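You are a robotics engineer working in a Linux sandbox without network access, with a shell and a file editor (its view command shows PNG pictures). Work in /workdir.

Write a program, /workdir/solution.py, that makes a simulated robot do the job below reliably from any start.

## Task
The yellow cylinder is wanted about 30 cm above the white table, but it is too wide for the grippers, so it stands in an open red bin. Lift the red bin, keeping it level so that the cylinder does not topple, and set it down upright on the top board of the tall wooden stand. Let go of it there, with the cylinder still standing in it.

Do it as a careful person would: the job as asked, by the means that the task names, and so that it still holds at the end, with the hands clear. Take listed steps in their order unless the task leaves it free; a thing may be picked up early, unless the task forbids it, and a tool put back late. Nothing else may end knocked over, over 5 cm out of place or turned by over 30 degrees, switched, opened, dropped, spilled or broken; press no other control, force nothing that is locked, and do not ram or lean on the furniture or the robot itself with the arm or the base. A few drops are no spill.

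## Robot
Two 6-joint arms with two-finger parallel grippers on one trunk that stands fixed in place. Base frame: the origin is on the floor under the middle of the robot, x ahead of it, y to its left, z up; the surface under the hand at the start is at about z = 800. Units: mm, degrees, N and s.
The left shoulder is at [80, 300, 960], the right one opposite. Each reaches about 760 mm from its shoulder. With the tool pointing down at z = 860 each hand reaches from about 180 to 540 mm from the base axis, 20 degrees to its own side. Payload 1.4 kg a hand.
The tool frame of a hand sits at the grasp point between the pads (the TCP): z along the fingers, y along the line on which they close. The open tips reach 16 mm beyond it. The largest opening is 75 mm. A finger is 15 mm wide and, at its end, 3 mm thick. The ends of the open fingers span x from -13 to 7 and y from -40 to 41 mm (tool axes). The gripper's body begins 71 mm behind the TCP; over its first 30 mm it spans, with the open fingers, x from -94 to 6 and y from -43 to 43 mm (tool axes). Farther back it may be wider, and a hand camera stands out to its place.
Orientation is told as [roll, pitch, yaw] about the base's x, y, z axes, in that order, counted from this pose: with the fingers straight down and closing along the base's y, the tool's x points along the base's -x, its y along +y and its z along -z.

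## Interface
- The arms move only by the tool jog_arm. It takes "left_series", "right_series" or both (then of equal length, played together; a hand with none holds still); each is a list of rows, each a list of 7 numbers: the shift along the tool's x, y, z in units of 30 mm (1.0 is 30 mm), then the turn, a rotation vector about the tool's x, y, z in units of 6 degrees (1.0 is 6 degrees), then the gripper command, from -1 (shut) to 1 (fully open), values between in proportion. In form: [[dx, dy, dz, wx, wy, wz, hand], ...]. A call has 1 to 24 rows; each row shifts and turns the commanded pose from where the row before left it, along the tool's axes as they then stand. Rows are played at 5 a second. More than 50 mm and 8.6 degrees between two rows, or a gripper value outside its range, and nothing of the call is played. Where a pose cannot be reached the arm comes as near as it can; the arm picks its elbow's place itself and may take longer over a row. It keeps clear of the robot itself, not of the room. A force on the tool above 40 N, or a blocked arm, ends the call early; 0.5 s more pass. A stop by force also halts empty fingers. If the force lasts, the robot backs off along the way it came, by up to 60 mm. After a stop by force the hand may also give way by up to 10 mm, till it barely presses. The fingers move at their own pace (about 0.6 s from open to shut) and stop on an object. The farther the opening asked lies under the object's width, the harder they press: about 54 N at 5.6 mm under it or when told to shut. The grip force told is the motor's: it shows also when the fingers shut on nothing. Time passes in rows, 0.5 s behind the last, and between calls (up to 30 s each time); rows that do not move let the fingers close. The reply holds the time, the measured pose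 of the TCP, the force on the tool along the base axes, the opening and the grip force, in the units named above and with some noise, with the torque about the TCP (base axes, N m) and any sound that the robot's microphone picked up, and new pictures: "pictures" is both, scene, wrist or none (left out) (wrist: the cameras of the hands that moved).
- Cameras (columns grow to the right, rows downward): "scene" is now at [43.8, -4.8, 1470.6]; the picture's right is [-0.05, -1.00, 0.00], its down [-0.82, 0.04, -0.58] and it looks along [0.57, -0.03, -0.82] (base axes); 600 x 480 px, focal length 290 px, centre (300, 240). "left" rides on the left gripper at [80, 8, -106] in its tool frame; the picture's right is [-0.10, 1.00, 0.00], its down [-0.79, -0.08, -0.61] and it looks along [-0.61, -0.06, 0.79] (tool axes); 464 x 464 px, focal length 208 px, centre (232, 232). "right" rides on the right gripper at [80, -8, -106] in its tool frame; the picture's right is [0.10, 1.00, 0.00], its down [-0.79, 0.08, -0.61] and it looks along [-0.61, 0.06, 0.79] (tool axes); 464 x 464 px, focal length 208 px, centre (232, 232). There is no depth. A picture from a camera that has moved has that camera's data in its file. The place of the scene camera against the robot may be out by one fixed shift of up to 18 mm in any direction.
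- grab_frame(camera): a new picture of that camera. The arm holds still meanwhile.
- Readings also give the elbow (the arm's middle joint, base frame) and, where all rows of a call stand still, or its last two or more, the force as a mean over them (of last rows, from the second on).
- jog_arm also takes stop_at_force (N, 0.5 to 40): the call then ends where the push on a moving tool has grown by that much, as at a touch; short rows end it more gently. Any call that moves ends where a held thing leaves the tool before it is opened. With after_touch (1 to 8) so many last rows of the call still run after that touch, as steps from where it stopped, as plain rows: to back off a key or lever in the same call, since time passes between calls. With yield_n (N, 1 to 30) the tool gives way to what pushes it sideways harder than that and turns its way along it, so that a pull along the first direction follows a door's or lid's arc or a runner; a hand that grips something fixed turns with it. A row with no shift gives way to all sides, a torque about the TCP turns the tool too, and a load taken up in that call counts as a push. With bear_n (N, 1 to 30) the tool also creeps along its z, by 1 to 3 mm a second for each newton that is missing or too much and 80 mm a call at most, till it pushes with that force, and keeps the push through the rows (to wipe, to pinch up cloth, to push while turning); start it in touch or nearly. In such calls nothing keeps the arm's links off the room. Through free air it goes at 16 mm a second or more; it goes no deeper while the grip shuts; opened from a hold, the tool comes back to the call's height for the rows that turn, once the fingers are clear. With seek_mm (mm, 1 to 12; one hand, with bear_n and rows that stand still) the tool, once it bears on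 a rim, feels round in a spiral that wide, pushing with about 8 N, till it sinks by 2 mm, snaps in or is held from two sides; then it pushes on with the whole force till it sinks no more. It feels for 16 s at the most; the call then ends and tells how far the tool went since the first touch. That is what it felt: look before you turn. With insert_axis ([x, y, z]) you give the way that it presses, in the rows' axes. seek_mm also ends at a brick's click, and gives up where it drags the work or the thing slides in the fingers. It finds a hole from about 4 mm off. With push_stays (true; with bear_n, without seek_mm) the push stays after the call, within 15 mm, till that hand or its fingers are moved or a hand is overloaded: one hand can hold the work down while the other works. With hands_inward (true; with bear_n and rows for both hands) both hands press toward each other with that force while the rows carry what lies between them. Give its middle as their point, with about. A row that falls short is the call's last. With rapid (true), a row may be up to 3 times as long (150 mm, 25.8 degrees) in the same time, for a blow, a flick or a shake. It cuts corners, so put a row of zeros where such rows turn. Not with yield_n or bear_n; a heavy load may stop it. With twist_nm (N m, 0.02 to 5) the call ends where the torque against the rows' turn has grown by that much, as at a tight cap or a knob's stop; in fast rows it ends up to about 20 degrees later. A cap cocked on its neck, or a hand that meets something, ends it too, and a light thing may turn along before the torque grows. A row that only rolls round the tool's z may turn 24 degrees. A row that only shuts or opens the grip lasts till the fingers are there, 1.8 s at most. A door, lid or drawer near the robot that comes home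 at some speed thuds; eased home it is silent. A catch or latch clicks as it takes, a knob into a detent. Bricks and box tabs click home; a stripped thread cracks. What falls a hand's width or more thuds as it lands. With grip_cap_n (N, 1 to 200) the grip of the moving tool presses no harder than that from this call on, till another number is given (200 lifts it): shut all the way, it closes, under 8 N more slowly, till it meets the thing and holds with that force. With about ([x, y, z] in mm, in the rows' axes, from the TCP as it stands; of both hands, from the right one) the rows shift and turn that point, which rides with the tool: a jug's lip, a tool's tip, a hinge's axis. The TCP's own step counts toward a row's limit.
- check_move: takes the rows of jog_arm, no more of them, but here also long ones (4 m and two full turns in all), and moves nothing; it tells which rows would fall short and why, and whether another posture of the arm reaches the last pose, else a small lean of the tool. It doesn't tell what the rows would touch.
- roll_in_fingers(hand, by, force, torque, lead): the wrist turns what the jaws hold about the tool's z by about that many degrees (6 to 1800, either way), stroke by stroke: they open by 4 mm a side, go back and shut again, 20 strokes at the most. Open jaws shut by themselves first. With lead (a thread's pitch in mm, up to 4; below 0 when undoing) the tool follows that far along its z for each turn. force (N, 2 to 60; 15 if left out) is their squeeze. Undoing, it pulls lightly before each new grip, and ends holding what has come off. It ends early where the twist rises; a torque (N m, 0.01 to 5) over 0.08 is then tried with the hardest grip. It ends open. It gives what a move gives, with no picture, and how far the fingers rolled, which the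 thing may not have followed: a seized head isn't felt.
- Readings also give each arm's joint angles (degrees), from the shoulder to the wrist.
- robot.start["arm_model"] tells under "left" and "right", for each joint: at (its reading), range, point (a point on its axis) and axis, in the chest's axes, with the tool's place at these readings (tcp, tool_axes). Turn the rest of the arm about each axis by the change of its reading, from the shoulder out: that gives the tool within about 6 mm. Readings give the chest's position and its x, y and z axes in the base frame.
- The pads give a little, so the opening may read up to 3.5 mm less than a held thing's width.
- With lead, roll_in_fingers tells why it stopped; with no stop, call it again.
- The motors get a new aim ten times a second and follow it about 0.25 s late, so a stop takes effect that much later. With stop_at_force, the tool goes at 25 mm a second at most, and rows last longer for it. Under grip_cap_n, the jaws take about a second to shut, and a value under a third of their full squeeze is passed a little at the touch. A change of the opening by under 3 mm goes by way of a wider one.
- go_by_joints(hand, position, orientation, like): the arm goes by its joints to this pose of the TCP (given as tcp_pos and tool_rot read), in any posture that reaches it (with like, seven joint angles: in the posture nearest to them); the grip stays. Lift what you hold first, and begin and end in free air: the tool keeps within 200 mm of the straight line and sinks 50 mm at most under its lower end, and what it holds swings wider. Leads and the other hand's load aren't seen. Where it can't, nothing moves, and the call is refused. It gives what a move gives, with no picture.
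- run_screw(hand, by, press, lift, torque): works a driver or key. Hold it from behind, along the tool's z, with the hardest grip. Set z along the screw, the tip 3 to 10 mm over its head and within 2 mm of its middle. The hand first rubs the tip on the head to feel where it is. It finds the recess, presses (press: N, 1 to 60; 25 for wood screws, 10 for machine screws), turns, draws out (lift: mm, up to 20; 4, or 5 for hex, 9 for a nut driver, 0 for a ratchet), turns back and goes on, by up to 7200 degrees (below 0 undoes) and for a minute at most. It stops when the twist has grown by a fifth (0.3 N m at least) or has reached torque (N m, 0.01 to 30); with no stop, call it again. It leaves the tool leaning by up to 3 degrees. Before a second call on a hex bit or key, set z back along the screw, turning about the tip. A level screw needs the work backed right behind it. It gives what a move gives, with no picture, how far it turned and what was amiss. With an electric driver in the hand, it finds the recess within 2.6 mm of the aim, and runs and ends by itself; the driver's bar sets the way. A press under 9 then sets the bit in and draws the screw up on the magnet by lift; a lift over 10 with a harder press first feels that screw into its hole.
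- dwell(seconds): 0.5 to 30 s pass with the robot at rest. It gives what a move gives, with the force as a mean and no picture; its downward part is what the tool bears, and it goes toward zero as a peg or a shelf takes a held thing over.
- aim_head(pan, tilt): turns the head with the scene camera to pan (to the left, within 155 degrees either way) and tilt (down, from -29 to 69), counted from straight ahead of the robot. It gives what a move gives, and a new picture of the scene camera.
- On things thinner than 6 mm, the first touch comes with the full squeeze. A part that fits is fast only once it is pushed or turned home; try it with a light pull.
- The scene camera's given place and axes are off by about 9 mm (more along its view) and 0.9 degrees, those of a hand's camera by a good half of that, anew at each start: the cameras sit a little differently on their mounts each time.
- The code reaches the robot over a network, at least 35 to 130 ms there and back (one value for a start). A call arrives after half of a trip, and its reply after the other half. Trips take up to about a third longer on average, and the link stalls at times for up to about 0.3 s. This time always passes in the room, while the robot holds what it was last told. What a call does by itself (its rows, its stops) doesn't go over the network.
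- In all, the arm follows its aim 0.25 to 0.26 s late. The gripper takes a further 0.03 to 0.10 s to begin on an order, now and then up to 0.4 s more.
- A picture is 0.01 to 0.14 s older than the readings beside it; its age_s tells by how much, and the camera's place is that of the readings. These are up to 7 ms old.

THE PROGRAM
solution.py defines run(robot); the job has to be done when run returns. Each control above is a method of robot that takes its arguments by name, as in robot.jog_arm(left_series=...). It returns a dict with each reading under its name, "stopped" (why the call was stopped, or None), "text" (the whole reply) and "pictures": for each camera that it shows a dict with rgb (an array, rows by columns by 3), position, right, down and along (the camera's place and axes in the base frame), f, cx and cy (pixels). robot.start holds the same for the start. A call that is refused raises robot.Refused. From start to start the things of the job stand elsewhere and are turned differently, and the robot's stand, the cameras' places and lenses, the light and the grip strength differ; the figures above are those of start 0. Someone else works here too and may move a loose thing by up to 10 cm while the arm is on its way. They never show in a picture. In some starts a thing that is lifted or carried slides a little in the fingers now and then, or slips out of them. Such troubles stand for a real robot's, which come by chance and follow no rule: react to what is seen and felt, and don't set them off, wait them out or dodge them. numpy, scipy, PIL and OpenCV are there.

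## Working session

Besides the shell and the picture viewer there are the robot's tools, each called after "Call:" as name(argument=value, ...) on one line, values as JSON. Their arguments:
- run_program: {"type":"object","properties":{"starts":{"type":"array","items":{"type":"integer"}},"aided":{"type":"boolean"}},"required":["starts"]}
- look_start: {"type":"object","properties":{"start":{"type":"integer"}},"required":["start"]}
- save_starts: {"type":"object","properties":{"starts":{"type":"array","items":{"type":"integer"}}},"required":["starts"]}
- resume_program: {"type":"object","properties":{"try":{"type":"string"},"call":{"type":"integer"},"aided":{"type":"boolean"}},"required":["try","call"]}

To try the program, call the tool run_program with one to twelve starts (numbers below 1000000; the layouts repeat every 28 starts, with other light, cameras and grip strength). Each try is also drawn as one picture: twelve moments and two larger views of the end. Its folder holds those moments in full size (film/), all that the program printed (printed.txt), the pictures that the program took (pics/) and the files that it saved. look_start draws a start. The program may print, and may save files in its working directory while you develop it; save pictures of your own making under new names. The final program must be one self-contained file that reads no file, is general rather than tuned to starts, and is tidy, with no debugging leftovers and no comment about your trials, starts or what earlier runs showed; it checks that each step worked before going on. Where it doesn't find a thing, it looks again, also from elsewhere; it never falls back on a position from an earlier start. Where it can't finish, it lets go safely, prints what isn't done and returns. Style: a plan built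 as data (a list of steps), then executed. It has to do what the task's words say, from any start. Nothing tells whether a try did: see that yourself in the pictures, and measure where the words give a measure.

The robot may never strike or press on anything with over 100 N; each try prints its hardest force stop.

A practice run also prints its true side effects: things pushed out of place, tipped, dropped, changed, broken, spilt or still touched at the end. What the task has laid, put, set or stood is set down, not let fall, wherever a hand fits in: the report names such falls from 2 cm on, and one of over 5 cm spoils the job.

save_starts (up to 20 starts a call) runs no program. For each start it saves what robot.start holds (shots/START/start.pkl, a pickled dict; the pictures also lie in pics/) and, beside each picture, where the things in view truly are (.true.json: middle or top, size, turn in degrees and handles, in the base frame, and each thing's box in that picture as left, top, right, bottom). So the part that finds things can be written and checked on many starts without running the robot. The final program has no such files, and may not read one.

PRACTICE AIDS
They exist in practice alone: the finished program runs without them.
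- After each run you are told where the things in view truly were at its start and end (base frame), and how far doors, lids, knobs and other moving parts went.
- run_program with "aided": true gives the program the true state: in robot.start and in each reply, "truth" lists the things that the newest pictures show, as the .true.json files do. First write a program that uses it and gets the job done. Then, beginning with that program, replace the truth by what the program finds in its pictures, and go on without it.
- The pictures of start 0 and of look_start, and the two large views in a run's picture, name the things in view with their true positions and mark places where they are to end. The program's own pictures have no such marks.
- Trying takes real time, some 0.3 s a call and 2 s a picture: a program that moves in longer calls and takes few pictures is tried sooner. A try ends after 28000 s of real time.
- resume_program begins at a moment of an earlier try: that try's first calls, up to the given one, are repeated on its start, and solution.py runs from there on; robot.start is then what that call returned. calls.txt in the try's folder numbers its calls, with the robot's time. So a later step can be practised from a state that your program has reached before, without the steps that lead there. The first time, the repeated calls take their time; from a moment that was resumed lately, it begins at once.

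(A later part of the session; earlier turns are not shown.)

```bash
cd /workdir; wc -l dev/core.py; cat dev/core.py | sed -n 1,420p
```

```text
986 dev/core.py
"""Lift the red bin by a side wall, keep it level, and set it on the top board of the stand.

Units are mm and degrees. A pose is a 4 x 4 matrix in the base frame. The frames of the bin and
of the stand sit under their middles; the bin's x runs from its low front wall to its back wall.
"""
import re
from collections import namedtuple
from itertools import product, repeat

import cv2
import numpy as np
from scipy.spatial.transform import Rotation

TABLE_Z = 800.0
STAND_HEIGHT = 300.0
CLUTTER_Z = TABLE_Z + 145  # hands travel above whatever else stands on the table
UP = np.array([0.0, 0.0, 1.0])
WALLS = {"left": 1, "right": -1}  # each hand takes the bin's wall on its own side
AJAR, SHUT = 0.15, -1.0
HOVER, CARRY_HEIGHT = 30.0, 50.0  # of the bin over its place
SEEN = 0.33  # the least score of a fit that counts
MOVED_AT_MOST = 160.0
ATTEMPTS = 10


class StepFailed(Exception):
    """A step's check shows that it did not do its part."""


class Stopped(StepFailed):
    """The robot ended a move early."""


# ---------------------------------------------------------------- poses

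def pose(position=(0, 0, 0), turn=(0, 0, 0)):
    matrix = np.eye(4)
    matrix[:3, :3] = Rotation.from_rotvec(turn, degrees=True).as_matrix()
    matrix[:3, 3] = position
    return matrix


FINGERS_DOWN = pose(turn=(0, 180, 0))
inverse = np.linalg.inv


def length(vectors):
    return np.linalg.norm(vectors, axis=-1)


def place(frame, points):
    """Points of a frame (or of a stack of frames) in the outer frame."""
    return points @ np.swapaxes(frame[..., :3, :3], -1, -2) + frame[..., None, :3, 3]


def rotvec(matrix):
    return Rotation.from_matrix(matrix[:3, :3]).as_rotvec(degrees=True)


def nudged(frame, change):
    """The frame shifted by change[:3] and turned on the spot by change[3:], in base axes."""
    result = pose(frame[:3, 3] + change[:3], change[3:])
    result[:3, :3] = result[:3, :3] @ frame[:3, :3]
    return result


def change(first, second):
    """The nudge that takes the first frame to the second."""
    return np.r_[second[:3, 3] - first[:3, 3], rotvec(second[:3, :3] @ first[:3, :3].T)]


def raised(frame, height):
    return pose(height * UP) @ frame


def tilt_of(frame):
    return np.degrees(np.arccos(np.clip(frame[2, 2], -1, 1)))


def spot_of(frame):
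    """x, y, z and yaw."""
    return np.r_[frame[:3, 3], np.degrees(np.arctan2(frame[1, 0], frame[0, 0]))]


def level(spots):
    """Level frames at the given x, y, z and yaw."""
    spots = np.asarray(spots, float)
    frames = np.tile(np.eye(4), spots.shape[:-1] + (1, 1))
    yaw = np.radians(spots[..., 3])
    frames[..., 0, 0] = frames[..., 1, 1] = np.cos(yaw)
    frames[..., 1, 0], frames[..., 0, 1] = np.sin(yaw), -np.sin(yaw)
    frames[..., :3, 3] = spots[..., :3]
    return frames


def eased(poses, pace):
    """Poses about pace mm apart that lead from the first pose through the others, closer at both ends."""
    legs = [change(a, b) for a, b in zip(poses, poses[1:])]
    marks = np.cumsum([0] + [max(length(leg[:3]), 5 * length(leg[3:]), 1e-6) for leg in legs])
    steps = np.arange(np.ceil(marks[-1] / pace) + 2)
    speeds = np.minimum(np.minimum(steps, steps[::-1]) + 1, 3)
    progress = np.interp(np.cumsum(speeds) / speeds.sum() * marks[-1], marks, range(len(marks)))
    indices = np.minimum(progress.astype(int), len(legs) - 1)
    return [nudged(poses[index], (at - index) * legs[index]) for at, index in zip(progress, indices)]


def resting(frame):
    """The frame set level at the height of the table or of the stand's board, whichever is nearer."""
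    x, y, z, yaw = spot_of(frame)
    return level([x, y, TABLE_Z + STAND_HEIGHT * (z > TABLE_Z + STAND_HEIGHT / 2), yaw])


# ---------------------------------------------------------------- shapes

class Shape:
    """A thing of one colour, made of boxes (low corner, high corner), with points on its edges.

    contrast mixes a pixel's colour into the values that tell the thing from its surroundings.
    covers are boxes of other colours that go with the thing.
    """

    def __init__(self, colour, contrast, boxes, loops, covers):
        self.colour = colour
        self.contrast = np.array(contrast, float)
        self.boxes, self.covers = np.array(boxes, float), np.array(covers, float)
        points, directions = [], []
        for loop in loops:
            corners = np.array(loop, float)
            ends = np.roll(corners, -1, axis=0) if len(corners) > 2 else corners[1:]
            for start, end in zip(corners, ends):
                span = length(end - start)
                rounding = np.clip(0.06 * span, 2.5, 9)
                for distance in np.arange(rounding, span - rounding, 1.0):
                    points.append(start + (end - start) * distance / span)
                    directions.append((end - start) / span)
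        self.points, self.directions = np.array(points), np.array(directions)


def rectangle(x, y, z):
    return [(-x, y, z), (x, y, z), (x, -y, z), (-x, -y, z)]


def bin_shape():
    x, y, rim, wall, sill, post = 117.3, 75.0, 125.0, 3.0, 68.7, 62.7
    boxes = [[(-x, y - wall, 0), (x, y, rim)], [(-x, -y, 0), (x, wall - y, rim)],
             [(x - wall, -y, 0), (x, y, rim)], [(-x, -y, 0), (wall - x, y, sill)],
             [(-x, post, 0), (wall - x, y, rim)], [(-x, -y, 0), (wall - x, -post, rim)],
             [(-x, -y, 0), (x, y, wall)]]
    notch = [(-x, -post, rim), (-x, -post, sill), (-x, post, sill), (-x, post, rim)]
    label = [(-122.4, -53.1, 36.2), (-122.4, 53.1, 36.2), (-122.4, 53.1, 60.6), (-122.4, -53.1, 60.6)]
    uprights = list(zip(rectangle(x, y, 0), rectangle(x, y, rim)))
    inner_rims = [[(-x, side, rim), (x, side, rim)] for side in (y - wall, wall - y)]
    loops = [rectangle(x, y, 0), rectangle(x, y, rim) + notch, label] + uprights + inner_rims
    cylinder = [[(-a, -b, wall), (a, b, 196)] for a, b in ((40, 16), (30, 30), (16, 40))]
    return Shape("red", np.eye(3), boxes, loops, [(label[0], label[2])] + cylinder)


def stand_shape():
    boards = [(75, STAND_HEIGHT - 11, STAND_HEIGHT), (100, 0, 14)]
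    boxes = [[(-half, -half, low), (half, half, high)] for half, low, high in boards]
    loops = [rectangle(half, half, z) for half, *heights in boards for z in heights]
    return Shape("wood", [[1], [0], [-1]], boxes, loops, [[(-18, -18, 14), (18, 18, 285)]])


BIN, STAND = bin_shape(), stand_shape()
BIN_BULK = [[(-120, -77, 0), (118, 77, 125)], [(-50, -50, 0), (50, 50, 196)]]
STAND_BULK = [[(-85, -85, 283), (85, 85, 300)], [(-22, -22, 0), (22, 22, 290)],
              [(-100, -100, 0), (100, 100, 16)]]
BIN_SPHERES = np.array([(x, y, 60, 72) for x, y in product((-75, 0, 75), (-35, 35))] + [(0, 0, 165, 55)], float)
BIN_HULL = np.array([(x, y, z) for x, y, z in product((-117, -58, 0, 58, 117), (-75, 0, 75), (0, 62, 125))
                     if abs(x) == 117 or y], float)


# ---------------------------------------------------------------- seeing

def sample(image, pixels, mode=cv2.INTER_NEAREST):
    pixels = np.clip(pixels, -1e4, 1e4).astype(np.float32)
    return cv2.remap(image, pixels[..., 0], pixels[..., 1], mode, borderMode=cv2.BORDER_REPLICATE)


class View:
    """One picture with its camera."""

    def __init__(self, picture):
        self.eye = np.array(picture["position"], float)
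        self.axes = np.array([picture["right"], picture["down"], picture["along"]], float)
        self.focal = picture["f"]
        self.centre = np.array([picture["cx"], picture["cy"]]) - 0.5
        self.screens = []
        rgb = np.asarray(picture["rgb"], np.float32)
        self.size = np.array(rgb.shape[1::-1])
        high, low = rgb.max(2), rgb.min(2)
        greys = rgb[(high > 70) & (high < 245) & (low > 0.72 * high)]
        if len(greys) > 500:
            rgb = rgb / np.median(greys / greys.mean(1, keepdims=True), axis=0)
        self.rgb = rgb
        hue, sat, val = cv2.split(cv2.cvtColor(cv2.GaussianBlur(rgb, (0, 0), 0.7), cv2.COLOR_RGB2HSV))
        masks = {"red": ((hue < 19) | (hue > 335)) & (sat > 0.32) & (sat * val > 14),
                 "wood": (hue > 22) & (hue < 47) & (sat > 0.22) & (val > 35),
                 "yellow": (hue > 49) & (hue < 85) & (sat > 0.2) & (val > 55),
                 "other": (hue > 90) & (hue < 320) & (sat > 0.45) & (val > 45),
                 "dark": (val < 75) & (sat * val < 14)}
        self.masks = {name: mask.astype(np.uint8) for name, mask in masks.items()}

    def screen(self, centres, radii):
        """Expect nothing to show behind these spheres."""
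        self.screens.append((centres, radii))

    def project(self, points):
        local = (points - self.eye) @ self.axes.T
        return self.centre + self.focal * local[..., :2] / np.maximum(local[..., 2:], 1.0)

    def rays(self, pixels):
        flat = (pixels - self.centre) / self.focal
        return flat @ self.axes[:2] + self.axes[2]

    def at_height(self, pixel, z):
        ray = self.rays(pixel)
        return self.eye + ray * (z - self.eye[2]) / min(ray[2], -1e-3)

    def shows(self, points):
        """Which points lie in the picture and behind no screen."""
        pixels, sight = self.project(points), points - self.eye
        shown = (sight @ self.axes[2] > 10) & ((pixels > 3) & (pixels < self.size - 4)).all(1)
        for centres, radii in self.screens:
            share = np.clip(sight @ (centres - self.eye).T / length(sight)[:, None] ** 2, 0, 1)
            shown &= (length(self.eye + share[..., None] * sight[:, None] - centres) > radii).all(1)
        return shown

    def covered(self, shape, frame, pixels):
        """Which pixels would have the shape's colour if it stood at this pose."""
        eye = (self.eye - frame[:3, 3]) @ frame[:3, :3]
        slowness = 1 / ((self.rays(pixels.reshape(-1, 2)) @ frame[:3, :3]).T + 1e-12)

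        def depth(boxes):
            a, b = ((boxes[:, end] - eye)[..., None] * slowness for end in (0, 1))
            enter, leave = np.minimum(a, b).max(1), np.maximum(a, b).min(1)
            return np.where((enter <= leave) & (leave > 0), enter, np.inf).min(0)

        return (depth(shape.boxes) < depth(shape.covers)).reshape(pixels.shape[:-1])

    def outline(self, shape, frame):
        """Evenly spaced points of the shape's outline, with their pixels and outward normals."""
        pixels = self.project(place(frame, shape.points))
        along = self.project(place(frame, shape.points + shape.directions)) - pixels
        keep = np.flatnonzero(np.diff(np.cumsum(length(along)) // 2.5, prepend=0))
        keep = keep[self.shows(place(frame, shape.points[keep]))]
        points, pixels = shape.points[keep], pixels[keep]
        normals = along[keep, ::-1] * [1, -1] / length(along[keep])[:, None]
        sides = self.covered(shape, frame, pixels[:, None] + normals[:, None] * [[-0.2], [0.2]])
        outward = sides[:, 0].astype(int) - sides[:, 1]
        keep = outward != 0
        return points[keep], pixels[keep], (normals * outward[:, None])[keep]

    def edges(self, shape, pixels, normals, reach):
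        """The nearest ends of the shape's colour along the normals, and which were found."""
        def across(offsets):
            return pixels[:, None] + normals[:, None] * offsets[..., None]

        steps = np.arange(-reach, reach + 1.0)
        inside = sample(self.masks[shape.colour], across(steps[None])) > 0
        distance = np.where(inside[:, :-1] & ~inside[:, 1:], np.abs(steps[:-1] + 0.5), np.inf)
        offset = steps[distance.argmin(1), None] + 0.5
        profile = sample(self.rgb, across(offset + np.arange(-2.5, 2.6, 0.5)), cv2.INTER_LINEAR)
        profile = (profile - profile[:, -1:]) @ shape.contrast
        share = (profile * profile[:, :1]).sum(2) / (length(profile[:, :1]) ** 2 + 1e-6)
        offset = offset - 2.75 + 0.5 * np.clip(share, 0, 1).sum(1, keepdims=True)
        return pixels + normals * offset, np.isfinite(distance.min(1))

    def fit(self, shape, guess, spread, reach):
        """Pull the shape's outline onto the picture's edges; spread is the guess's uncertainty.

        Returns the pose and the share of the outline that lies on an edge there, less if little shows.
        """
        frame, stiffness = guess, np.array(spread, float) ** -2
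        for window in np.round(np.geomspace(reach, 2.6, 10)):
            points, pixels, normals = self.outline(shape, frame)
            if len(points) < 8:
                return guess, 0.0
            edges, found = self.edges(shape, pixels, normals, window)

            def misses(trial):
                return ((self.project(place(trial, points)) - edges) * normals).sum(1)

            for _ in range(3):
                miss = misses(frame)
                slopes = np.array([misses(nudged(frame, 0.01 * axis)) - miss for axis in np.eye(6)]) / 0.01
                trust = found / (window / 1.5 * (1 + (3 * miss / window) ** 2)) ** 2
                pull = stiffness * change(frame, guess) - slopes @ (trust * miss)
                frame = nudged(frame, np.linalg.solve((slopes * trust) @ slopes.T + np.diag(stiffness), pull))
        return frame, np.sum(found & (np.abs(misses(frame)) < 1.8)) / (len(points) + 10)

    def overlap(self, shape, frame):
        """How well the shape's area agrees with its colour in the picture, from 0 to 1."""
        pixels = np.dstack(np.meshgrid(*(np.arange(1.0, n, 4) for n in self.size)))
        drawn = self.covered(shape, frame, pixels)
        seen = (self.masks[shape.colour][1::4, 1::4] & cv2.dilate(drawn.astype(np.uint8), np.ones((7, 7)))) > 0
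        missing = drawn & ~seen
        hidden = ~self.shows(self.eye + 2000 * self.rays(pixels[missing]))
        hidden |= sum(self.masks.values())[1::4, 1::4][missing] > 0
        return (drawn & seen).sum() / max(1, (drawn | seen).sum() - 0.8 * hidden.sum())

    def best_fit(self, shape, guesses, spread, reach):
        """The best pose from several guesses and its score from 0 to 1."""
        fits = sorted((self.fit(shape, guess, spread, reach) for guess in guesses), key=lambda fit: -fit[1])
        scored = [(frame, share * self.overlap(shape, frame)) for frame, share in fits[:5]]
        return max(scored, key=lambda fit: fit[1], default=(None, 0.0))

    def blobs(self, colour, height, area):
        """Where patches of this colour lie within reach, taken to be at this height over the table."""
        mask = cv2.morphologyEx(self.masks[colour], cv2.MORPH_CLOSE, np.ones((5, 5)))
        stats = cv2.connectedComponentsWithStats(mask)[2][1:]
        points = [self.at_height(row[:2] + row[2:4] / 2, TABLE_Z + height) for row in stats if row[4] > area]
        return [point[:2] for point in points if 180 < point[0] < 900 and abs(point[1]) < 800]

    def search(self, shape, spots):
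        """The shape's best pose and its score, from guesses of x, y, z and yaw."""
        return self.best_fit(shape, [level(spot) for spot in spots], (100, 100, 8, 0.7, 0.7, 40), 22)

    def find_bin(self, yaws):
        """The bin on the table or at the height of the board, heading near one of these yaws; or None."""
        frame, score = self.search(BIN, [(x, y, TABLE_Z + height, yaw) for height in (0, STAND_HEIGHT)
                                         for x, y in self.blobs("red", height + 65, 200) for yaw in yaws])
        return frame if score > SEEN else None

    def find_stand(self, last, within):
        """The stand, or None. A place up to within from its last one must fit clearly better than that."""
        spots = [(x, y, TABLE_Z, yaw) for height in (STAND_HEIGHT, 10) for x, y in self.blobs("wood", height, 200)
                 for yaw in (-30, 0, 30) if last is None or length(last[:2, 3] - (x, y)) < within]
        frame, score = self.search(STAND, spots if last is None else spots + [spot_of(resting(last))])
        kept, kept_score = self.best_fit(STAND, [] if last is None else [last], (2, 2, 2, 0.2, 0.2, 1), 5)
        if score < 1.2 * kept_score + 0.1:
            frame, score = kept, kept_score
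        return frame if score > SEEN else None

    def cylinder_stands(self, bin_pose):
        """Whether yellow is seen from the bin's rim up to near the height of the upright cylinder."""
        feet = np.array(list(product(range(-70, 71, 10), range(-30, 31, 10), [0])), float)
        towards = (self.eye - bin_pose[:3, 3]) @ bin_pose[:3, :3] * [1, 1, 0]
        towards /= length(towards)
        flank = np.array([40 * (np.cos(a) * towards + np.sin(a) * np.cross(UP, towards)) + z * UP
                          for a in np.linspace(-1, 1, 5) for z in np.linspace(100, 168, 8)])
        yellow = sample(self.masks["yellow"], self.project(place(bin_pose, feet[:, None] + flank)))
        return yellow.mean(1).max() > 0.85

    def fingertip(self, tip, shank):
        """The pixel near the expected tip that looks most like a dark wedge's point, and its score."""
        at, behind = self.project(np.array([tip, shank]))
        inward = (behind - at) / length(behind - at)
        grid = np.dstack(np.meshgrid(*[np.arange(-40, 40.1, 0.5)] * 2))
        patch = np.log(sample(self.rgb.max(2), at + grid, cv2.INTER_LINEAR) + 10)
        window = grid[56:-56, 56:-56]
        along, aside = window @ inward, np.abs(window @ (inward[::-1] * [1, -1]))
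        depth = np.float32(np.minimum(along, 2 + 0.38 * along - aside))
        scores = cv2.matchTemplate(patch, -np.tanh(depth), cv2.TM_CCOEFF_NORMED, mask=np.float32(np.abs(depth) < 4))
        best = np.unravel_index(np.nan_to_num(scores, posinf=0).argmax(), scores.shape)
        return at + grid[24:-24, 24:-24][best], scores[best]


# ---------------------------------------------------------------- arm model

SHOULDER_OFFSET, UPPER_ARM, FOREARM, WRIST_LINK, ELBOW_CRANK = 20.0, 264.0, 252.2, 74.0, 13.76
WRIST_IN_TOOL = np.array([-44.3, 0.0, -166.0])
JOINT_LOW = np.array([-145, -88, ELBOW_CRANK, -88, -88, -118])
JOINT_HIGH = np.array([145, 118, 175, 88, 88, 118])
JOINT_SAG = np.array([0, 4.2, 3.5, 25.0, 26.0, 23.0]) / 1000  # degrees per mm of the bin's lever
JOINT_LAG = np.array([0.15, 0.45, 0.35, 0.45, 0.3, 0.25])  # degrees that friction holds a joint back
FAR_SAG, SAG_AT_MOST = 70.0, 100.0  # of the loaded tool below its aim
HAND_SPHERES = np.array([(-44, 0, -122, 38), (80, 0, -112, 22), (40, 0, -108, 14)]
                        + [(x, sign * y, z, radius) for sign in (1, -1) for x, y, z, radius in
                           ((-72, 28, -82, 28), (-18, 28, -82, 28), (-25, 34, -38, 24), (-3, 30, 2, 14))], float)
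ARM_RADII = np.r_[[48.0] * 8, 36.0, HAND_SPHERES[:, 3]]


class Chain:
    """Kinematics of one arm. Joints: swivel, shoulder, elbow, wrist pitch, wrist yaw, roll."""

    def __init__(self, base):
        self.base = base

    def forward(self, joints):
        """The tool's pose, and a point and the axis of each joint."""
        swivel, shoulder, elbow, pitch, yaw, roll = np.moveaxis(np.radians(joints)[..., None], -2, 0)
        out = np.cos(swivel) * [1, 0, 0] + np.sin(swivel) * [0, 1, 0]
        across = np.cross(UP, out)

        def leaning(angle):
            return out * np.sin(angle) + UP * np.cos(angle)

        link = leaning(shoulder + elbow + pitch)
        at_shoulder = self.base + SHOULDER_OFFSET * out
        at_elbow = at_shoulder + UPPER_ARM * leaning(shoulder)
        at_pitch = at_elbow + FOREARM * leaning(shoulder + elbow - np.radians(ELBOW_CRANK))
        at_wrist = at_pitch + WRIST_LINK * link
        hinge = np.cross(link, across)
        z = link * np.cos(yaw) + across * np.sin(yaw)
        x = -hinge * np.cos(roll) + np.cross(hinge, z) * np.sin(roll)
        tool = np.tile(np.eye(4), z.shape[:-1] + (1, 1))
        tool[..., :3, :3] = np.stack([x, np.cross(z, x), z], -1)
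        tool[..., :3, 3] = at_wrist - tool[..., :3, :3] @ WRIST_IN_TOOL
        points = np.stack(np.broadcast_arrays(self.base, at_shoulder, at_elbow, at_pitch, at_wrist, at_wrist), -2)
        axes = np.stack(np.broadcast_arrays(UP, across, across, across, hinge, z), -2)
        return tool, points, axes

    def solve(self, tool):
        """The joints for a pose of the tool. Out of reach, the elbow comes out past its range."""
        wrist = tool[..., :3, 3] + tool[..., :3, :3] @ WRIST_IN_TOOL - self.base
        x, z = tool[..., :3, 0], tool[..., :3, 2]
        swivel = np.arctan2(wrist[..., 1], wrist[..., 0])
        out = np.stack([np.cos(swivel), np.sin(swivel), 0 * swivel], -1)
        across = np.cross(UP, out)
        lean = np.arctan2((z * out).sum(-1), z[..., 2]) % (2 * np.pi)
        radius = length(wrist[..., :2]) - SHOULDER_OFFSET - WRIST_LINK * np.sin(lean)
        height = wrist[..., 2] - WRIST_LINK * np.cos(lean)
        cosine = (radius ** 2 + height ** 2 - UPPER_ARM ** 2 - FOREARM ** 2) / (2 * UPPER_ARM * FOREARM)
        bend = np.arccos(np.clip(cosine, -1, 1)) - np.maximum(cosine - 1, 0)
        shoulder = np.arctan2(radius, height) - np.arctan2(FOREARM * np.sin(bend), UPPER_ARM + FOREARM * np.cos(bend))
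        elbow = bend + np.radians(ELBOW_CRANK)
        unrolled = out * np.cos(lean)[..., None] - UP * np.sin(lean)[..., None]
        roll = np.arctan2((np.cross(unrolled, x) * z).sum(-1), (unrolled * x).sum(-1))
```

```bash
cd /workdir; sed -n 420,986p dev/core.py
```

```text
        roll = np.arctan2((np.cross(unrolled, x) * z).sum(-1), (unrolled * x).sum(-1))
        yaw = np.arcsin(np.clip((z * across).sum(-1), -1, 1))
        return np.degrees(np.stack([swivel, shoulder, elbow, lean - shoulder - elbow, yaw, roll], -1))

    def spheres(self, joints):
        """Centres of the spheres of ARM_RADII that enclose the arm."""
        tool, points, axes = self.forward(joints)
        shoulder, elbow, pitch, wrist = (points[..., i, :] for i in (1, 2, 3, 4))
        links = [(shoulder + elbow) / 2] + [elbow + (pitch - elbow) * t for t in np.linspace(0, 1, 6)]
        links += [wrist, wrist + 40 * axes[..., 4, :]]
        return np.concatenate([np.stack(links, -2), place(tool, HAND_SPHERES[:, :3])], -2)

    def turned(self, tool, angles):
        """The tool's pose after small turns of the joints."""
        _, points, axes = self.forward(self.solve(tool))
        turns = axes * angles[:, None]
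        return nudged(tool, np.r_[np.cross(np.radians(turns), tool[:3, 3] - points).sum(0), turns.sum(0)])

    def bearing(self, tool, weight_at, load):
        """The aim from which the tool sags to this pose under a share of the bin's weight."""
        _, points, axes = self.forward(self.solve(tool))
        return self.turned(tool, load * JOINT_SAG * np.cross(axes, weight_at - points)[:, 2])


def joint_room(joints):
    """Degrees from the nearest end of any joint's range."""
    return np.minimum(joints - JOINT_LOW, JOINT_HIGH - joints).min(-1)


# ---------------------------------------------------------------- path planning

TRUNK = [(np.eye(4), [[(-120, -400, 820), (168, 400, 858)], [(-30, -30, 850), (30, 30, 1550)]])]
ROOM = [(np.eye(4), [[(190, -1500, 0), (1500, 1500, TABLE_Z)], [(-900, -1500, 0), (1500, -590, 2000)]])]


def clearance(centres, radii, obstacles):
    """Each sphere's distance from the nearest of the obstacles (pose, boxes)."""
    nearest = np.inf
    for frame, boxes in obstacles:
        local = (centres - frame[:3, 3]) @ frame[:3, :3]
        for low, high in np.array(boxes, float):
            outside = np.abs(local - (low + high) / 2) - (high - low) / 2
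            nearest = np.minimum(nearest, length(np.maximum(outside, 0)) + np.minimum(outside.max(-1), 0))
    return nearest - radii


def shortfall(value, wanted):
    return (np.maximum(wanted - value, 0) / wanted) ** 2


def best_path(start, goal, spread, cost):
    """The cheapest chain of straight legs over three free waypoints, as closely spaced points."""
    blend = np.array([np.interp(np.linspace(0, 4, 33), range(5), row) for row in np.eye(5)]).T
    random = np.random.default_rng(0)
    best = mean = np.linspace(start, goal, 5)
    scatter = np.outer([0, 1, 1, 1, 0], spread)
    for _ in range(24):
        trials = np.concatenate([[best], mean + scatter * random.standard_normal((99, 5, len(start)))])
        elite = trials[np.argsort(cost(blend @ trials))[:12]]
        scatter = 0.5 * scatter + 0.5 * np.sqrt(((elite - mean) ** 2).mean(0))
        best, mean = elite[0], elite.mean(0)
    return blend @ best


def travel_cost(centres, penalty):
    """The way that the spheres go along each path, counted dearer where they have a penalty."""
    steps = length(np.diff(centres, axis=-3))
    return (steps * (1 + penalty[..., 1:, :] + penalty[..., :-1, :])).sum(-2).mean(-1)


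def require_clear(room):
    """A path may be tight only where its ends are."""
    if room.min() < min(room[0].min(), room[-1].min(), 10) - 8:
        raise StepFailed("there is no clear way")


# ---------------------------------------------------------------- the robot

class Arm:
    """One arm. rig.reading is always the robot's latest reply.

    The commanded pose runs ahead of the aim by a lead that makes up for the joints' friction.
    """

    def __init__(self, rig, side):
        self.rig, self.side = rig, side
        swivel, shoulder = rig.reading["arm_model"][side]["point"][:2]
        self.chain = Chain(np.r_[swivel[:2], shoulder[2]] + rig.reading["chest position"])
        self.command, self.lead = self.tool, np.zeros(6)
        self.fingers = 1.0
        self.camera_error = self.fingertip_error(View(rig.reading["pictures"][side]))

    @property
    def tool(self):
        turn = Rotation.from_euler("xyz", self.rig.reading[self.side + "_tool_rot"], degrees=True)
        return pose(self.rig.reading[self.side + "_tcp_pos"], turn.as_rotvec(degrees=True)) @ FINGERS_DOWN

    @property
    def aim(self):
        return nudged(self.command, -self.lead)

    @property
    def opening(self):
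        return self.rig.reading[self.side + "_finger_gap"]

    def spheres(self):
        return self.chain.spheres(self.chain.solve(self.tool))

    def fingertip_error(self, view):
        """How far from their known place the hand's camera puts the open fingertips, in tool axes."""
        tool, half = self.tool, self.opening / 2 + 1.5
        fingers = np.array([[(3.5, sign * half, 17), (-4.5, sign * (half + 3), -8)] for sign in (1, -1)])
        pixels, scores = zip(*(view.fingertip(*place(tool, finger)) for finger in fingers))
        tips, rays = place(tool, fingers[:, 0]), view.rays(np.array(pixels))
        depths = np.linalg.lstsq(rays.T * [1, -1], tips[0] - tips[1], rcond=None)[0]
        error = (view.eye + rays * depths[:, None] - tips).mean(0) @ tool[:3, :3]
        return error if min(scores) > 0.6 and length(error) < 22 else np.zeros(3)

    def take(self, reply):
        """Keep a move's reply. A stop sets the command to the measured pose."""
        self.rig.reading = reply
        if reply["stopped"]:
            self.command, self.lead = self.tool, np.zeros(6)
            raise Stopped(f"the {self.side} arm {reply['stopped']}")

    def jog(self, commands, fingers):
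        """Play a row for each commanded pose and finger command, as far as the arm reaches."""
        way = [self.command, *commands]
        steps = [inverse(a) @ b for a, b in zip(way, commands)]
        rows = [np.r_[step[:3, 3] / 30, rotvec(step) / 6, hand].tolist() for step, hand in zip(steps, fingers)]
        for first in range(0, len(rows), 24):
            batch = rows[first:first + 24]
            self.take(self.rig.robot.jog_arm(**{self.side + "_series": batch}))
            fell_short = re.search(r"out of reach[^:]*: row (?:\d+, )*(\d+)", self.rig.reading["text"])
            self.command = way[first + (int(fell_short[1]) - 1 if fell_short else len(batch))]
            if fell_short:
                return

    def step_by_joints(self, commands):
        """Go to each commanded pose by the joints, as long as the tool follows."""
        for command in commands:
            angles = Rotation.from_matrix((command @ FINGERS_DOWN)[:3, :3]).as_euler("xyz", degrees=True)
            self.take(self.rig.robot.go_by_joints(hand=self.side, position=command[:3, 3].tolist(),
                                                  orientation=angles.tolist(),
                                                  like=self.rig.reading[self.side + "_joint angles"]))
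            self.command = command
            if length(change(self.tool, command)[:3]) > SAG_AT_MOST:
                raise StepFailed(f"the {self.side} hand does not follow")

    def move(self, poses, pace, lag=JOINT_LAG, by_joints=False):
        """Take the aim through the poses."""
        motions = np.diff(self.chain.solve(np.array([self.aim, *poses])), axis=0)
        commands = [self.chain.turned(tool, lag * np.tanh(8 * motion)) for tool, motion in zip(poses, motions)]
        self.lead = change(poses[-1], commands[-1])
        if by_joints:
            self.step_by_joints(eased([self.command, *commands], 1.5 * pace))
        else:
            self.jog(eased([self.command, *commands], pace), repeat(self.fingers))

    def set_fingers(self, command):
        ramp = np.r_[np.linspace(self.fingers, command, 7)[1:], [command] * 3]
        self.fingers = command
        self.jog([self.command] * len(ramp), ramp)

    def travel(self, goal, obstacles):
        """Take the empty hand to a pose, round the obstacles and over the things on the table."""
        def cost(joints):
            centres = self.chain.spheres(joints)
            low = shortfall(centres[..., 2] - ARM_RADII - CLUTTER_Z, 20) * (centres[..., 0] > 230)
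            return travel_cost(centres, 300 * shortfall(clearance(centres, ARM_RADII, obstacles), 45) + 2 * low)

        path = best_path(self.chain.solve(self.tool), self.chain.solve(goal), [14] * 6,
                         lambda joints: cost(joints) + 100 * shortfall(joint_room(joints), 6).sum(-1))
        require_clear(clearance(self.chain.spheres(path), ARM_RADII, obstacles))
        self.command = nudged(self.tool, self.lead)
        self.move(self.chain.forward(path[1:])[0], 30)
        if length(change(self.tool, goal)[:3]) > 40:
            raise StepFailed(f"the {self.side} hand does not get there")


class Rig:
    """The robot's arms and cameras."""

    def __init__(self, robot):
        self.robot, self.reading = robot, robot.start
        self.arms = {side: Arm(self, side) for side in WALLS}

    def scene(self, reply=None):
        view = View((reply or self.robot.grab_frame(camera="scene"))["pictures"]["scene"])
        for arm in self.arms.values():
            view.screen(arm.spheres(), ARM_RADII)
        return view

    def turn_head(self, pan, tilt):
        self.reading = self.robot.aim_head(pan=float(pan), tilt=float(min(tilt, 65)))
        return self.scene(self.reading)

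    def face(self, points):
        """Turn the head to the middle of the points."""
        sights = np.array(points) - self.robot.start["pictures"]["scene"]["position"]
        x, y, z = (sights / length(sights)[:, None]).mean(0)
        return self.turn_head(np.degrees(np.arctan2(y, x)), np.degrees(np.arctan2(-z, np.hypot(x, y))))

    def wrist(self, arm):
        """A view of the hand's camera, in the tool's frame."""
        view = View(self.robot.grab_frame(camera=arm.side)["pictures"][arm.side])
        turn, position = arm.tool[:3, :3], arm.tool[:3, 3]
        view.eye, view.axes = (view.eye - position) @ turn - arm.camera_error, view.axes @ turn
        return view


# ---------------------------------------------------------------- grips

Grip = namedtuple("Grip", "cost side before hold after turn")


def by_wall(wall, x, z, pitch):
    """The tool in the bin's frame: in line with a side wall, leaning from upright towards the bin's back."""
    return pose((x, 73 * wall, z), (0, -pitch, 0)) @ FINGERS_DOWN


def slid(hold, droop, drop):
    """The hold of shut fingers after the bin has tipped back by an angle and sunk by a length."""
    wall, pitch = np.sign(hold[1, 3]), np.degrees(np.arctan2(hold[0, 2], -hold[2, 2]))
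    flat = nudged(by_wall(wall, hold[0, 3], hold[2, 3] + drop, pitch), np.r_[np.zeros(5), 3 * wall])
    pivot = pose((-112, 0, 105))
    return pivot @ pose(turn=(0, -droop, 0)) @ inverse(pivot) @ flat


def best_grip(arms, source, target, obstacles):
    """The hand, hold and turn of the bin that leave most room on the way from source to target."""
    turns = np.arange(-45, 46, 5.0)
    ends = level([np.r_[target, spot_of(source)[3] + turn] for turn in turns])
    grips = []
    for (side, wall), pitch in product(WALLS.items(), range(47, 84, 3)):
        height = max(93, 1.7 * pitch - 30)  # a flat hand grips higher, to keep its camera off the table
        hold, chain = by_wall(wall, -71, height, pitch), arms[side].chain
        before, after = by_wall(wall, -160, 165, pitch), by_wall(wall, -165, 140, max(pitch, 72))
        way_in = [source @ nudged(before, share * change(before, hold)) for share in (0, 0.6, 0.8, 1)]
        tools = np.broadcast_arrays(*way_in, ends @ hold, raised(ends @ hold, CARRY_HEIGHT), ends @ after)
        joints = chain.solve(np.stack(tools))
        room = joint_room(joints).min(0)
        bend = joints[..., 2].min(0) - ELBOW_CRANK
        space = clearance(chain.spheres(joints), ARM_RADII, obstacles).min((0, 2))
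        cost = (12 * shortfall(room, 20) + 20 * shortfall(bend, 50) + 12 * shortfall(space + 15, 45)
                + ((pitch - 56) / 14) ** 2 + (turns / 22) ** 2)
        grips += [Grip(cost[i], side, before, hold, after, turns[i])
                  for i in np.flatnonzero((room > 4) & (bend > 20) & (space > -15))]
    return min(grips, key=lambda grip: grip.cost, default=None)


# ---------------------------------------------------------------- the job

HEAD_SWEEP = [(0, 50), (30, 48), (-30, 48), (0, 30)]
NEAR_SHIFTS = [(0, 0, 0), (0, 0, 20), (0, 0, -20)]
FAR_SHIFTS = list(product((-75, -25, 25, 75), (-75, -25, 25, 75), [0]))
SLIDES = [(0, 0), (7, 0), (15, 0), (3, 12), (3, 24), (14, 14)]
PARK_JOINTS = {"left": (60, -25, 115, 75, 0, 0), "right": (-25, -25, 115, 75, 0, 0)}


class Job:
    """What is known about the things, and the steps that the plans are made of."""

    def __init__(self, robot):
        self.rig = Rig(robot)
        self.bin = self.stand = None  # poses as the scene camera sees them
        self.others = []  # other things on the table, as obstacles
        self.arm = self.grip = None
        self.origin = None  # where the bin is picked up
        self.hold = None  # the tool in the bin's frame, while the hand is at the bin
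        self.load = 0.0  # the share of the bin's weight that the arm bears
        self.sags_far = False
        self.in_sight = False  # whether the scene camera's latest picture showed the held bin
        self.misreading = np.zeros(6)  # from where the readings put the held bin to where it is seen

    def obstacles(self, with_bin=True):
        things = [(resting(self.stand), STAND_BULK)] + self.others
        return TRUNK + ROOM + things + [(self.bin, BIN_BULK)] * with_bin

    def board(self):
        return place(self.stand, STAND_HEIGHT * UP[None])[0]

    def on_board(self):
        return level(np.r_[self.board(), spot_of(self.origin)[3] + self.grip.turn])

    def at_origin(self):
        return self.origin

    def holding(self):
        return self.arm is not None and self.arm.fingers == SHUT and 1 < self.arm.opening < 16

    def bin_is_placed(self):
        return length(self.bin[:3, 3] - self.board()) < 40 and tilt_of(self.bin) < 6

    # -- looking

    def note(self, view, afresh=False):
        """Take the things' places from a view, like their last ones unless afresh; False if it lacks one."""
        bin_pose = view.find_bin(range(0, 360, 30) if afresh else spot_of(self.bin)[3] + np.array([-30, 0, 30]))
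        if bin_pose is not None:
            self.bin = bin_pose
            view.screen(place(self.bin, BIN_SPHERES[:, :3]), BIN_SPHERES[:, 3])
        stand = view.find_stand(self.stand, np.inf if afresh else MOVED_AT_MOST)
        self.stand = self.stand if stand is None else stand
        self.others = [(level([x, y, TABLE_Z, 0]), [[(-35, -35, 0), (35, 35, CLUTTER_Z - TABLE_Z)]])
                       for x, y in view.blobs("other", 60, 40)] or self.others
        return bin_pose is not None and stand is not None

    def see_hold(self, guesses, spread):
        """Measure the hold with the hand's camera, from guesses of it; False if the bin isn't seen."""
        frame, score = self.rig.wrist(self.arm).best_fit(BIN, inverse(guesses), spread, 40)
        self.hold = inverse(frame) if score > SEEN else guesses[0]
        return score > SEEN

    def watch_load(self, tilt_spread=1.3):
        """Check that the bin is still held, and measure how it hangs and where the stand is."""
        if not self.holding():
            raise StepFailed("the bin is not in the fingers")
        self.see_hold([slid(self.hold, *slide) for slide in SLIDES], (8, 8, 8, 1.2, 4, 1.2))
        view = self.rig.scene()
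        read = self.arm.tool @ inverse(self.hold)
        self.bin = nudged(read, self.misreading)
        spread, needed = (15, 15, 15, tilt_spread, tilt_spread, 3), SEEN
        for shifts in (NEAR_SHIFTS, FAR_SHIFTS):
            seen, score = view.best_fit(BIN, [pose(shift) @ self.bin for shift in shifts], spread, 16)
            self.in_sight, needed = score > needed, max(SEEN, score + 0.2)
            if self.in_sight:
                self.bin, self.misreading = seen, change(read, seen)
                break
        view.screen(place(self.bin, BIN_SPHERES[:, :3]), BIN_SPHERES[:, 3])
        stand = view.find_stand(self.stand, MOVED_AT_MOST)
        if stand is not None and length(change(self.stand, stand)[:2]) > 18:
            self.stand = stand

    # -- moving the hand at the bin

    def shift_hold(self, wanted, pace):
        self.arm.move([self.arm.aim @ inverse(self.hold) @ wanted], pace)

    def align(self, wanted, within):
        """Bring the open hand to a pose in the bin's frame, guided by its camera."""
        for _ in range(4):
            error = change(self.hold, wanted)
            if length(error[:3]) < within and length(error[3:]) < within / 2:
                return
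            self.shift_hold(wanted, 12)
            if not self.see_hold([wanted], (10, 10, 10, 3, 3, 3)) or length(change(self.hold, wanted)[:3]) > 30:
                raise StepFailed("the hand's camera does not show the bin where it was")
        if length(change(self.hold, wanted)[:3]) > 2.5 * within:
            raise StepFailed("the hand does not come into line with the bin's wall")

    def send(self, bin_poses, loads, pace):
        """Lead the held bin through the poses; loads are the shares of its weight that the arm bears.

        A jogged arm that sags far is stopped as blocked, which tips the bin, so it goes by joints instead.
        """
        def aim_for(bin_pose, load):
            return self.arm.chain.bearing(bin_pose @ self.hold, bin_pose[:3, 3], load)

        offset = change(aim_for(self.bin, self.load), self.arm.aim)
        aims = [nudged(aim_for(*pair), offset) for pair in zip(bin_poses, loads)]
        self.load, airborne = max(loads), loads[-1] > 0
        self.sags_far |= length(change(self.bin @ self.hold, nudged(aim_for(self.bin, 1), offset))[:3]) > FAR_SAG
        try:
            self.arm.move(aims, pace, 1.5 * JOINT_LAG, by_joints=airborne and self.sags_far)
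        except Stopped as stop:
            if self.holding():
                self.arm.command = aim_for(self.arm.tool @ inverse(self.hold), self.load)
            if self.sags_far or not airborne or "blocked" not in str(stop):
                raise
            self.sags_far = True
        self.load = loads[-1]
        self.watch_load()

    def hover(self, destination, within):
        """Correct the held bin until it is seen level and a little above its destination."""
        def miss():
            return length(change(self.bin, raised(destination(self), HOVER))[:3])

        for _ in range(4):
            if (miss() < within and tilt_of(self.bin) < 2) or miss() > 60:
                break
            self.send([raised(destination(self), HOVER)], [1], 8)
        return miss() < 2.5 * within and tilt_of(self.bin) < 6

    def carry_stages(self, goal):
        """Level poses of the bin that lead round the obstacles to the goal, in short stretches."""
        obstacles, chain = self.obstacles(with_bin=False), self.arm.chain
        radii = np.r_[ARM_RADII, np.zeros(len(BIN_HULL))]

        def bodies(spots):
            joints = chain.solve(level(spots) @ self.hold)
            return joints, np.concatenate([chain.spheres(joints), place(level(spots), BIN_HULL)], -2)

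        def cost(spots):
            joints, centres = bodies(spots)
            strain = shortfall(joint_room(joints), 15) + shortfall(joints[..., 2] - ELBOW_CRANK, 40)
            tightness = shortfall(clearance(centres, radii, obstacles), 45)
            return travel_cost(centres, 300 * tightness) + 300 * strain.sum(-1)

        path = best_path(spot_of(self.bin), spot_of(goal), (50, 50, 70, 6), cost)
        require_clear(clearance(bodies(path)[1], radii, obstacles))
        way = np.cumsum(length(np.diff(path[:, :3], axis=0)))
        stages = np.ceil(way / way[-1] * np.ceil(way[-1] / 130) - 1e-9)
        return [level(path[1:][stages == stage]) for stage in np.unique(stages)]

    # -- steps

    def survey(self):
        found = self.note(self.rig.scene(self.rig.robot.start if self.bin is None else None), afresh=True)
        if not found and not any(self.note(self.rig.turn_head(*angles), afresh=True) for angles in HEAD_SWEEP):
            raise StepFailed("the bin and the stand are not both seen")
        self.note(self.rig.face([self.bin[:3, 3], self.board() + 100 * UP]), afresh=True)

    def choose_grip(self):
        grip = best_grip(self.rig.arms, resting(self.bin), self.board(), self.obstacles(with_bin=False))
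        if grip is None:
            raise StepFailed("no hand reaches both the bin and the stand")
        self.grip, self.arm, self.origin = grip, self.rig.arms[grip.side], level(spot_of(self.bin))

    def park(self, arm):
        goal = arm.chain.forward(np.array(PARK_JOINTS[arm.side], float))[0]
        if length(change(arm.tool, goal)[:3]) > 25:
            arm.travel(goal, self.obstacles())

    def park_free_hand(self):
        self.park(next(arm for arm in self.rig.arms.values() if arm is not self.arm))

    def approach(self):
        self.arm.fingers = AJAR
        self.arm.travel(resting(self.bin) @ self.grip.before, self.obstacles())
        view = self.rig.scene()
        self.note(view)
        # The hand hides a part of the bin, so its distance is taken from its known height.
        self.bin[:3, 3] = view.at_height(view.project(self.bin[:3, 3]), self.origin[2, 3])
        moved = change(self.origin, self.bin)
        if length(moved[:2]) > 20 or abs(moved[5]) > 8:
            raise StepFailed("the bin has been moved")

    def straddle_wall(self):
        guess = inverse(resting(self.bin)) @ self.arm.tool
        shifts = NEAR_SHIFTS + [(0, 25, 0), (0, -25, 0)]
        if not self.see_hold([pose(shift) @ guess for shift in shifts], (25, 25, 25, 5, 5, 5)):
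            raise StepFailed("the hand's camera does not show the bin")
        before, hold = self.grip.before, self.grip.hold
        self.align(before, 12)
        self.align(nudged(before, 0.35 * change(before, hold)), 6)
        self.align(hold, 3.5)

    def close_fingers(self):
        self.arm.set_fingers(SHUT)
        self.load, self.misreading = 0.0, change(self.arm.tool @ inverse(self.hold), level(spot_of(self.bin)))
        self.watch_load(tilt_spread=0.3)
        self.origin = level(spot_of(self.bin))

    def take_weight(self):
        start = level(spot_of(self.bin))
        self.send([start, raised(start, HOVER)], [1, 1], 8)

    def lift_off(self):
        self.take_weight()
        if not self.hover(Job.at_origin, 16):
            raise StepFailed("the bin does not come up level")

    def carry(self, destination):
        fingertips = max(110, self.grip.hold[2, 3] + 10)
        for _ in range(3):
            stand = self.stand
            for poses in self.carry_stages(raised(destination(self), CARRY_HEIGHT)):
                if self.hold[2, 3] > fingertips and self.bin[2, 3] < destination(self)[2, 3] - 100:
                    raise StepFailed("the bin has slid down to the fingertips")
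                if self.stand is stand:
                    self.send(poses, [1] * len(poses), 16)
            if self.stand is stand and self.hover(destination, 9):
                return
        raise StepFailed("the bin does not come level over its place")

    def set_down(self, destination):
        self.send([destination(self)] * 2, [1, 0], 5)
        if tilt_of(self.bin) > 3:
            self.send([destination(self)], [0], 5)
        before = self.arm.tool
        self.arm.move([raised(before, -3)], 5)
        if before[2, 3] - self.arm.tool[2, 3] > 12:
            self.load = 1.0
            raise StepFailed("nothing takes the bin's weight")

    def check_seat(self):
        if not (self.in_sight and self.bin_is_placed()):
            self.take_weight()
            raise StepFailed("the bin is not seen on the middle of the board")

    def let_go(self):
        self.arm.set_fingers(AJAR)
        if self.arm.opening < 25:
            raise StepFailed("the fingers do not open")
        self.shift_hold(self.grip.after if resting(self.bin)[2, 3] > TABLE_Z else self.grip.before, 10)
        self.hold = None

    def clear_away(self):
        self.note(self.rig.scene())
        self.park(self.arm)

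    def check_result(self):
        self.survey()
        if not self.bin_is_placed():
            raise StepFailed("the bin is not seen upright on the board")
        if not self.rig.scene().cylinder_stands(self.bin):
            raise StepFailed("the cylinder is not seen standing in the bin")


# ---------------------------------------------------------------- plans

Step = namedtuple("Step", "name action arguments attempts", defaults=[(), ATTEMPTS])
SURVEY = [Step("find the bin and the stand", Job.survey, attempts=2)]
PICK_UP = [Step("choose a hand and a grip", Job.choose_grip, attempts=3),
           Step("park the free hand", Job.park_free_hand),
           Step("bring the hand before the bin", Job.approach),
           Step("put the fingers astride the wall", Job.straddle_wall),
           Step("grip the wall", Job.close_fingers),
           Step("lift the bin and level it", Job.lift_off)]
DELIVER = [Step("carry the bin over the board", Job.carry, (Job.on_board,)),
           Step("set the bin on the board", Job.set_down, (Job.on_board,)),
           Step("check how it stands", Job.check_seat)]
PUT_BACK = [Step("see how the bin hangs", Job.watch_load),
            Step("carry the bin back", Job.carry, (Job.at_origin,)),
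            Step("set the bin where it stood", Job.set_down, (Job.at_origin,))]
LET_GO = [Step("let go and draw back", Job.let_go)]
CLEAR_AWAY = [Step("take the hand away", Job.clear_away)]
CHECK = [Step("check the result", Job.check_result, attempts=3)]


def work_plan(job):
    """The steps from what the survey has shown to the finished job."""
    return CHECK if job.bin_is_placed() else PICK_UP + DELIVER + LET_GO + CLEAR_AWAY + CHECK


def retreat_plan(job):
    """The steps that leave the bin standing and the hand clear of it, from wherever a plan broke off."""
    parts = [(PUT_BACK, job.holding() and job.load > 0), (LET_GO, job.hold is not None),
             (CLEAR_AWAY, job.arm is not None)]
    return [step for steps, needed in parts if needed for step in steps]


def execute(job, plan):
    """Take the steps in turn. Returns the step that failed, or None."""
    for step in plan:
        try:
            step.action(job, *step.arguments)
        except (StepFailed, job.rig.robot.Refused) as trouble:
            print(f"Could not {step.name}: {trouble}.")
            return step
    return None


def run(robot):
    job, failures = Job(robot), []
    while len(failures) < ATTEMPTS and all(failures.count(step) < step.attempts for step in failures):
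        failed = execute(job, retreat_plan(job) + SURVEY) or execute(job, work_plan(job))
        if not failed:
            print("Done: the bin stands on the top board with the cylinder upright in it.")
            return
        failures.append(failed)
    for _ in range(ATTEMPTS):
        if not execute(job, retreat_plan(job)):
            break
    print("Not done: the bin is not known to stand on the top board with the cylinder upright in it.")
```

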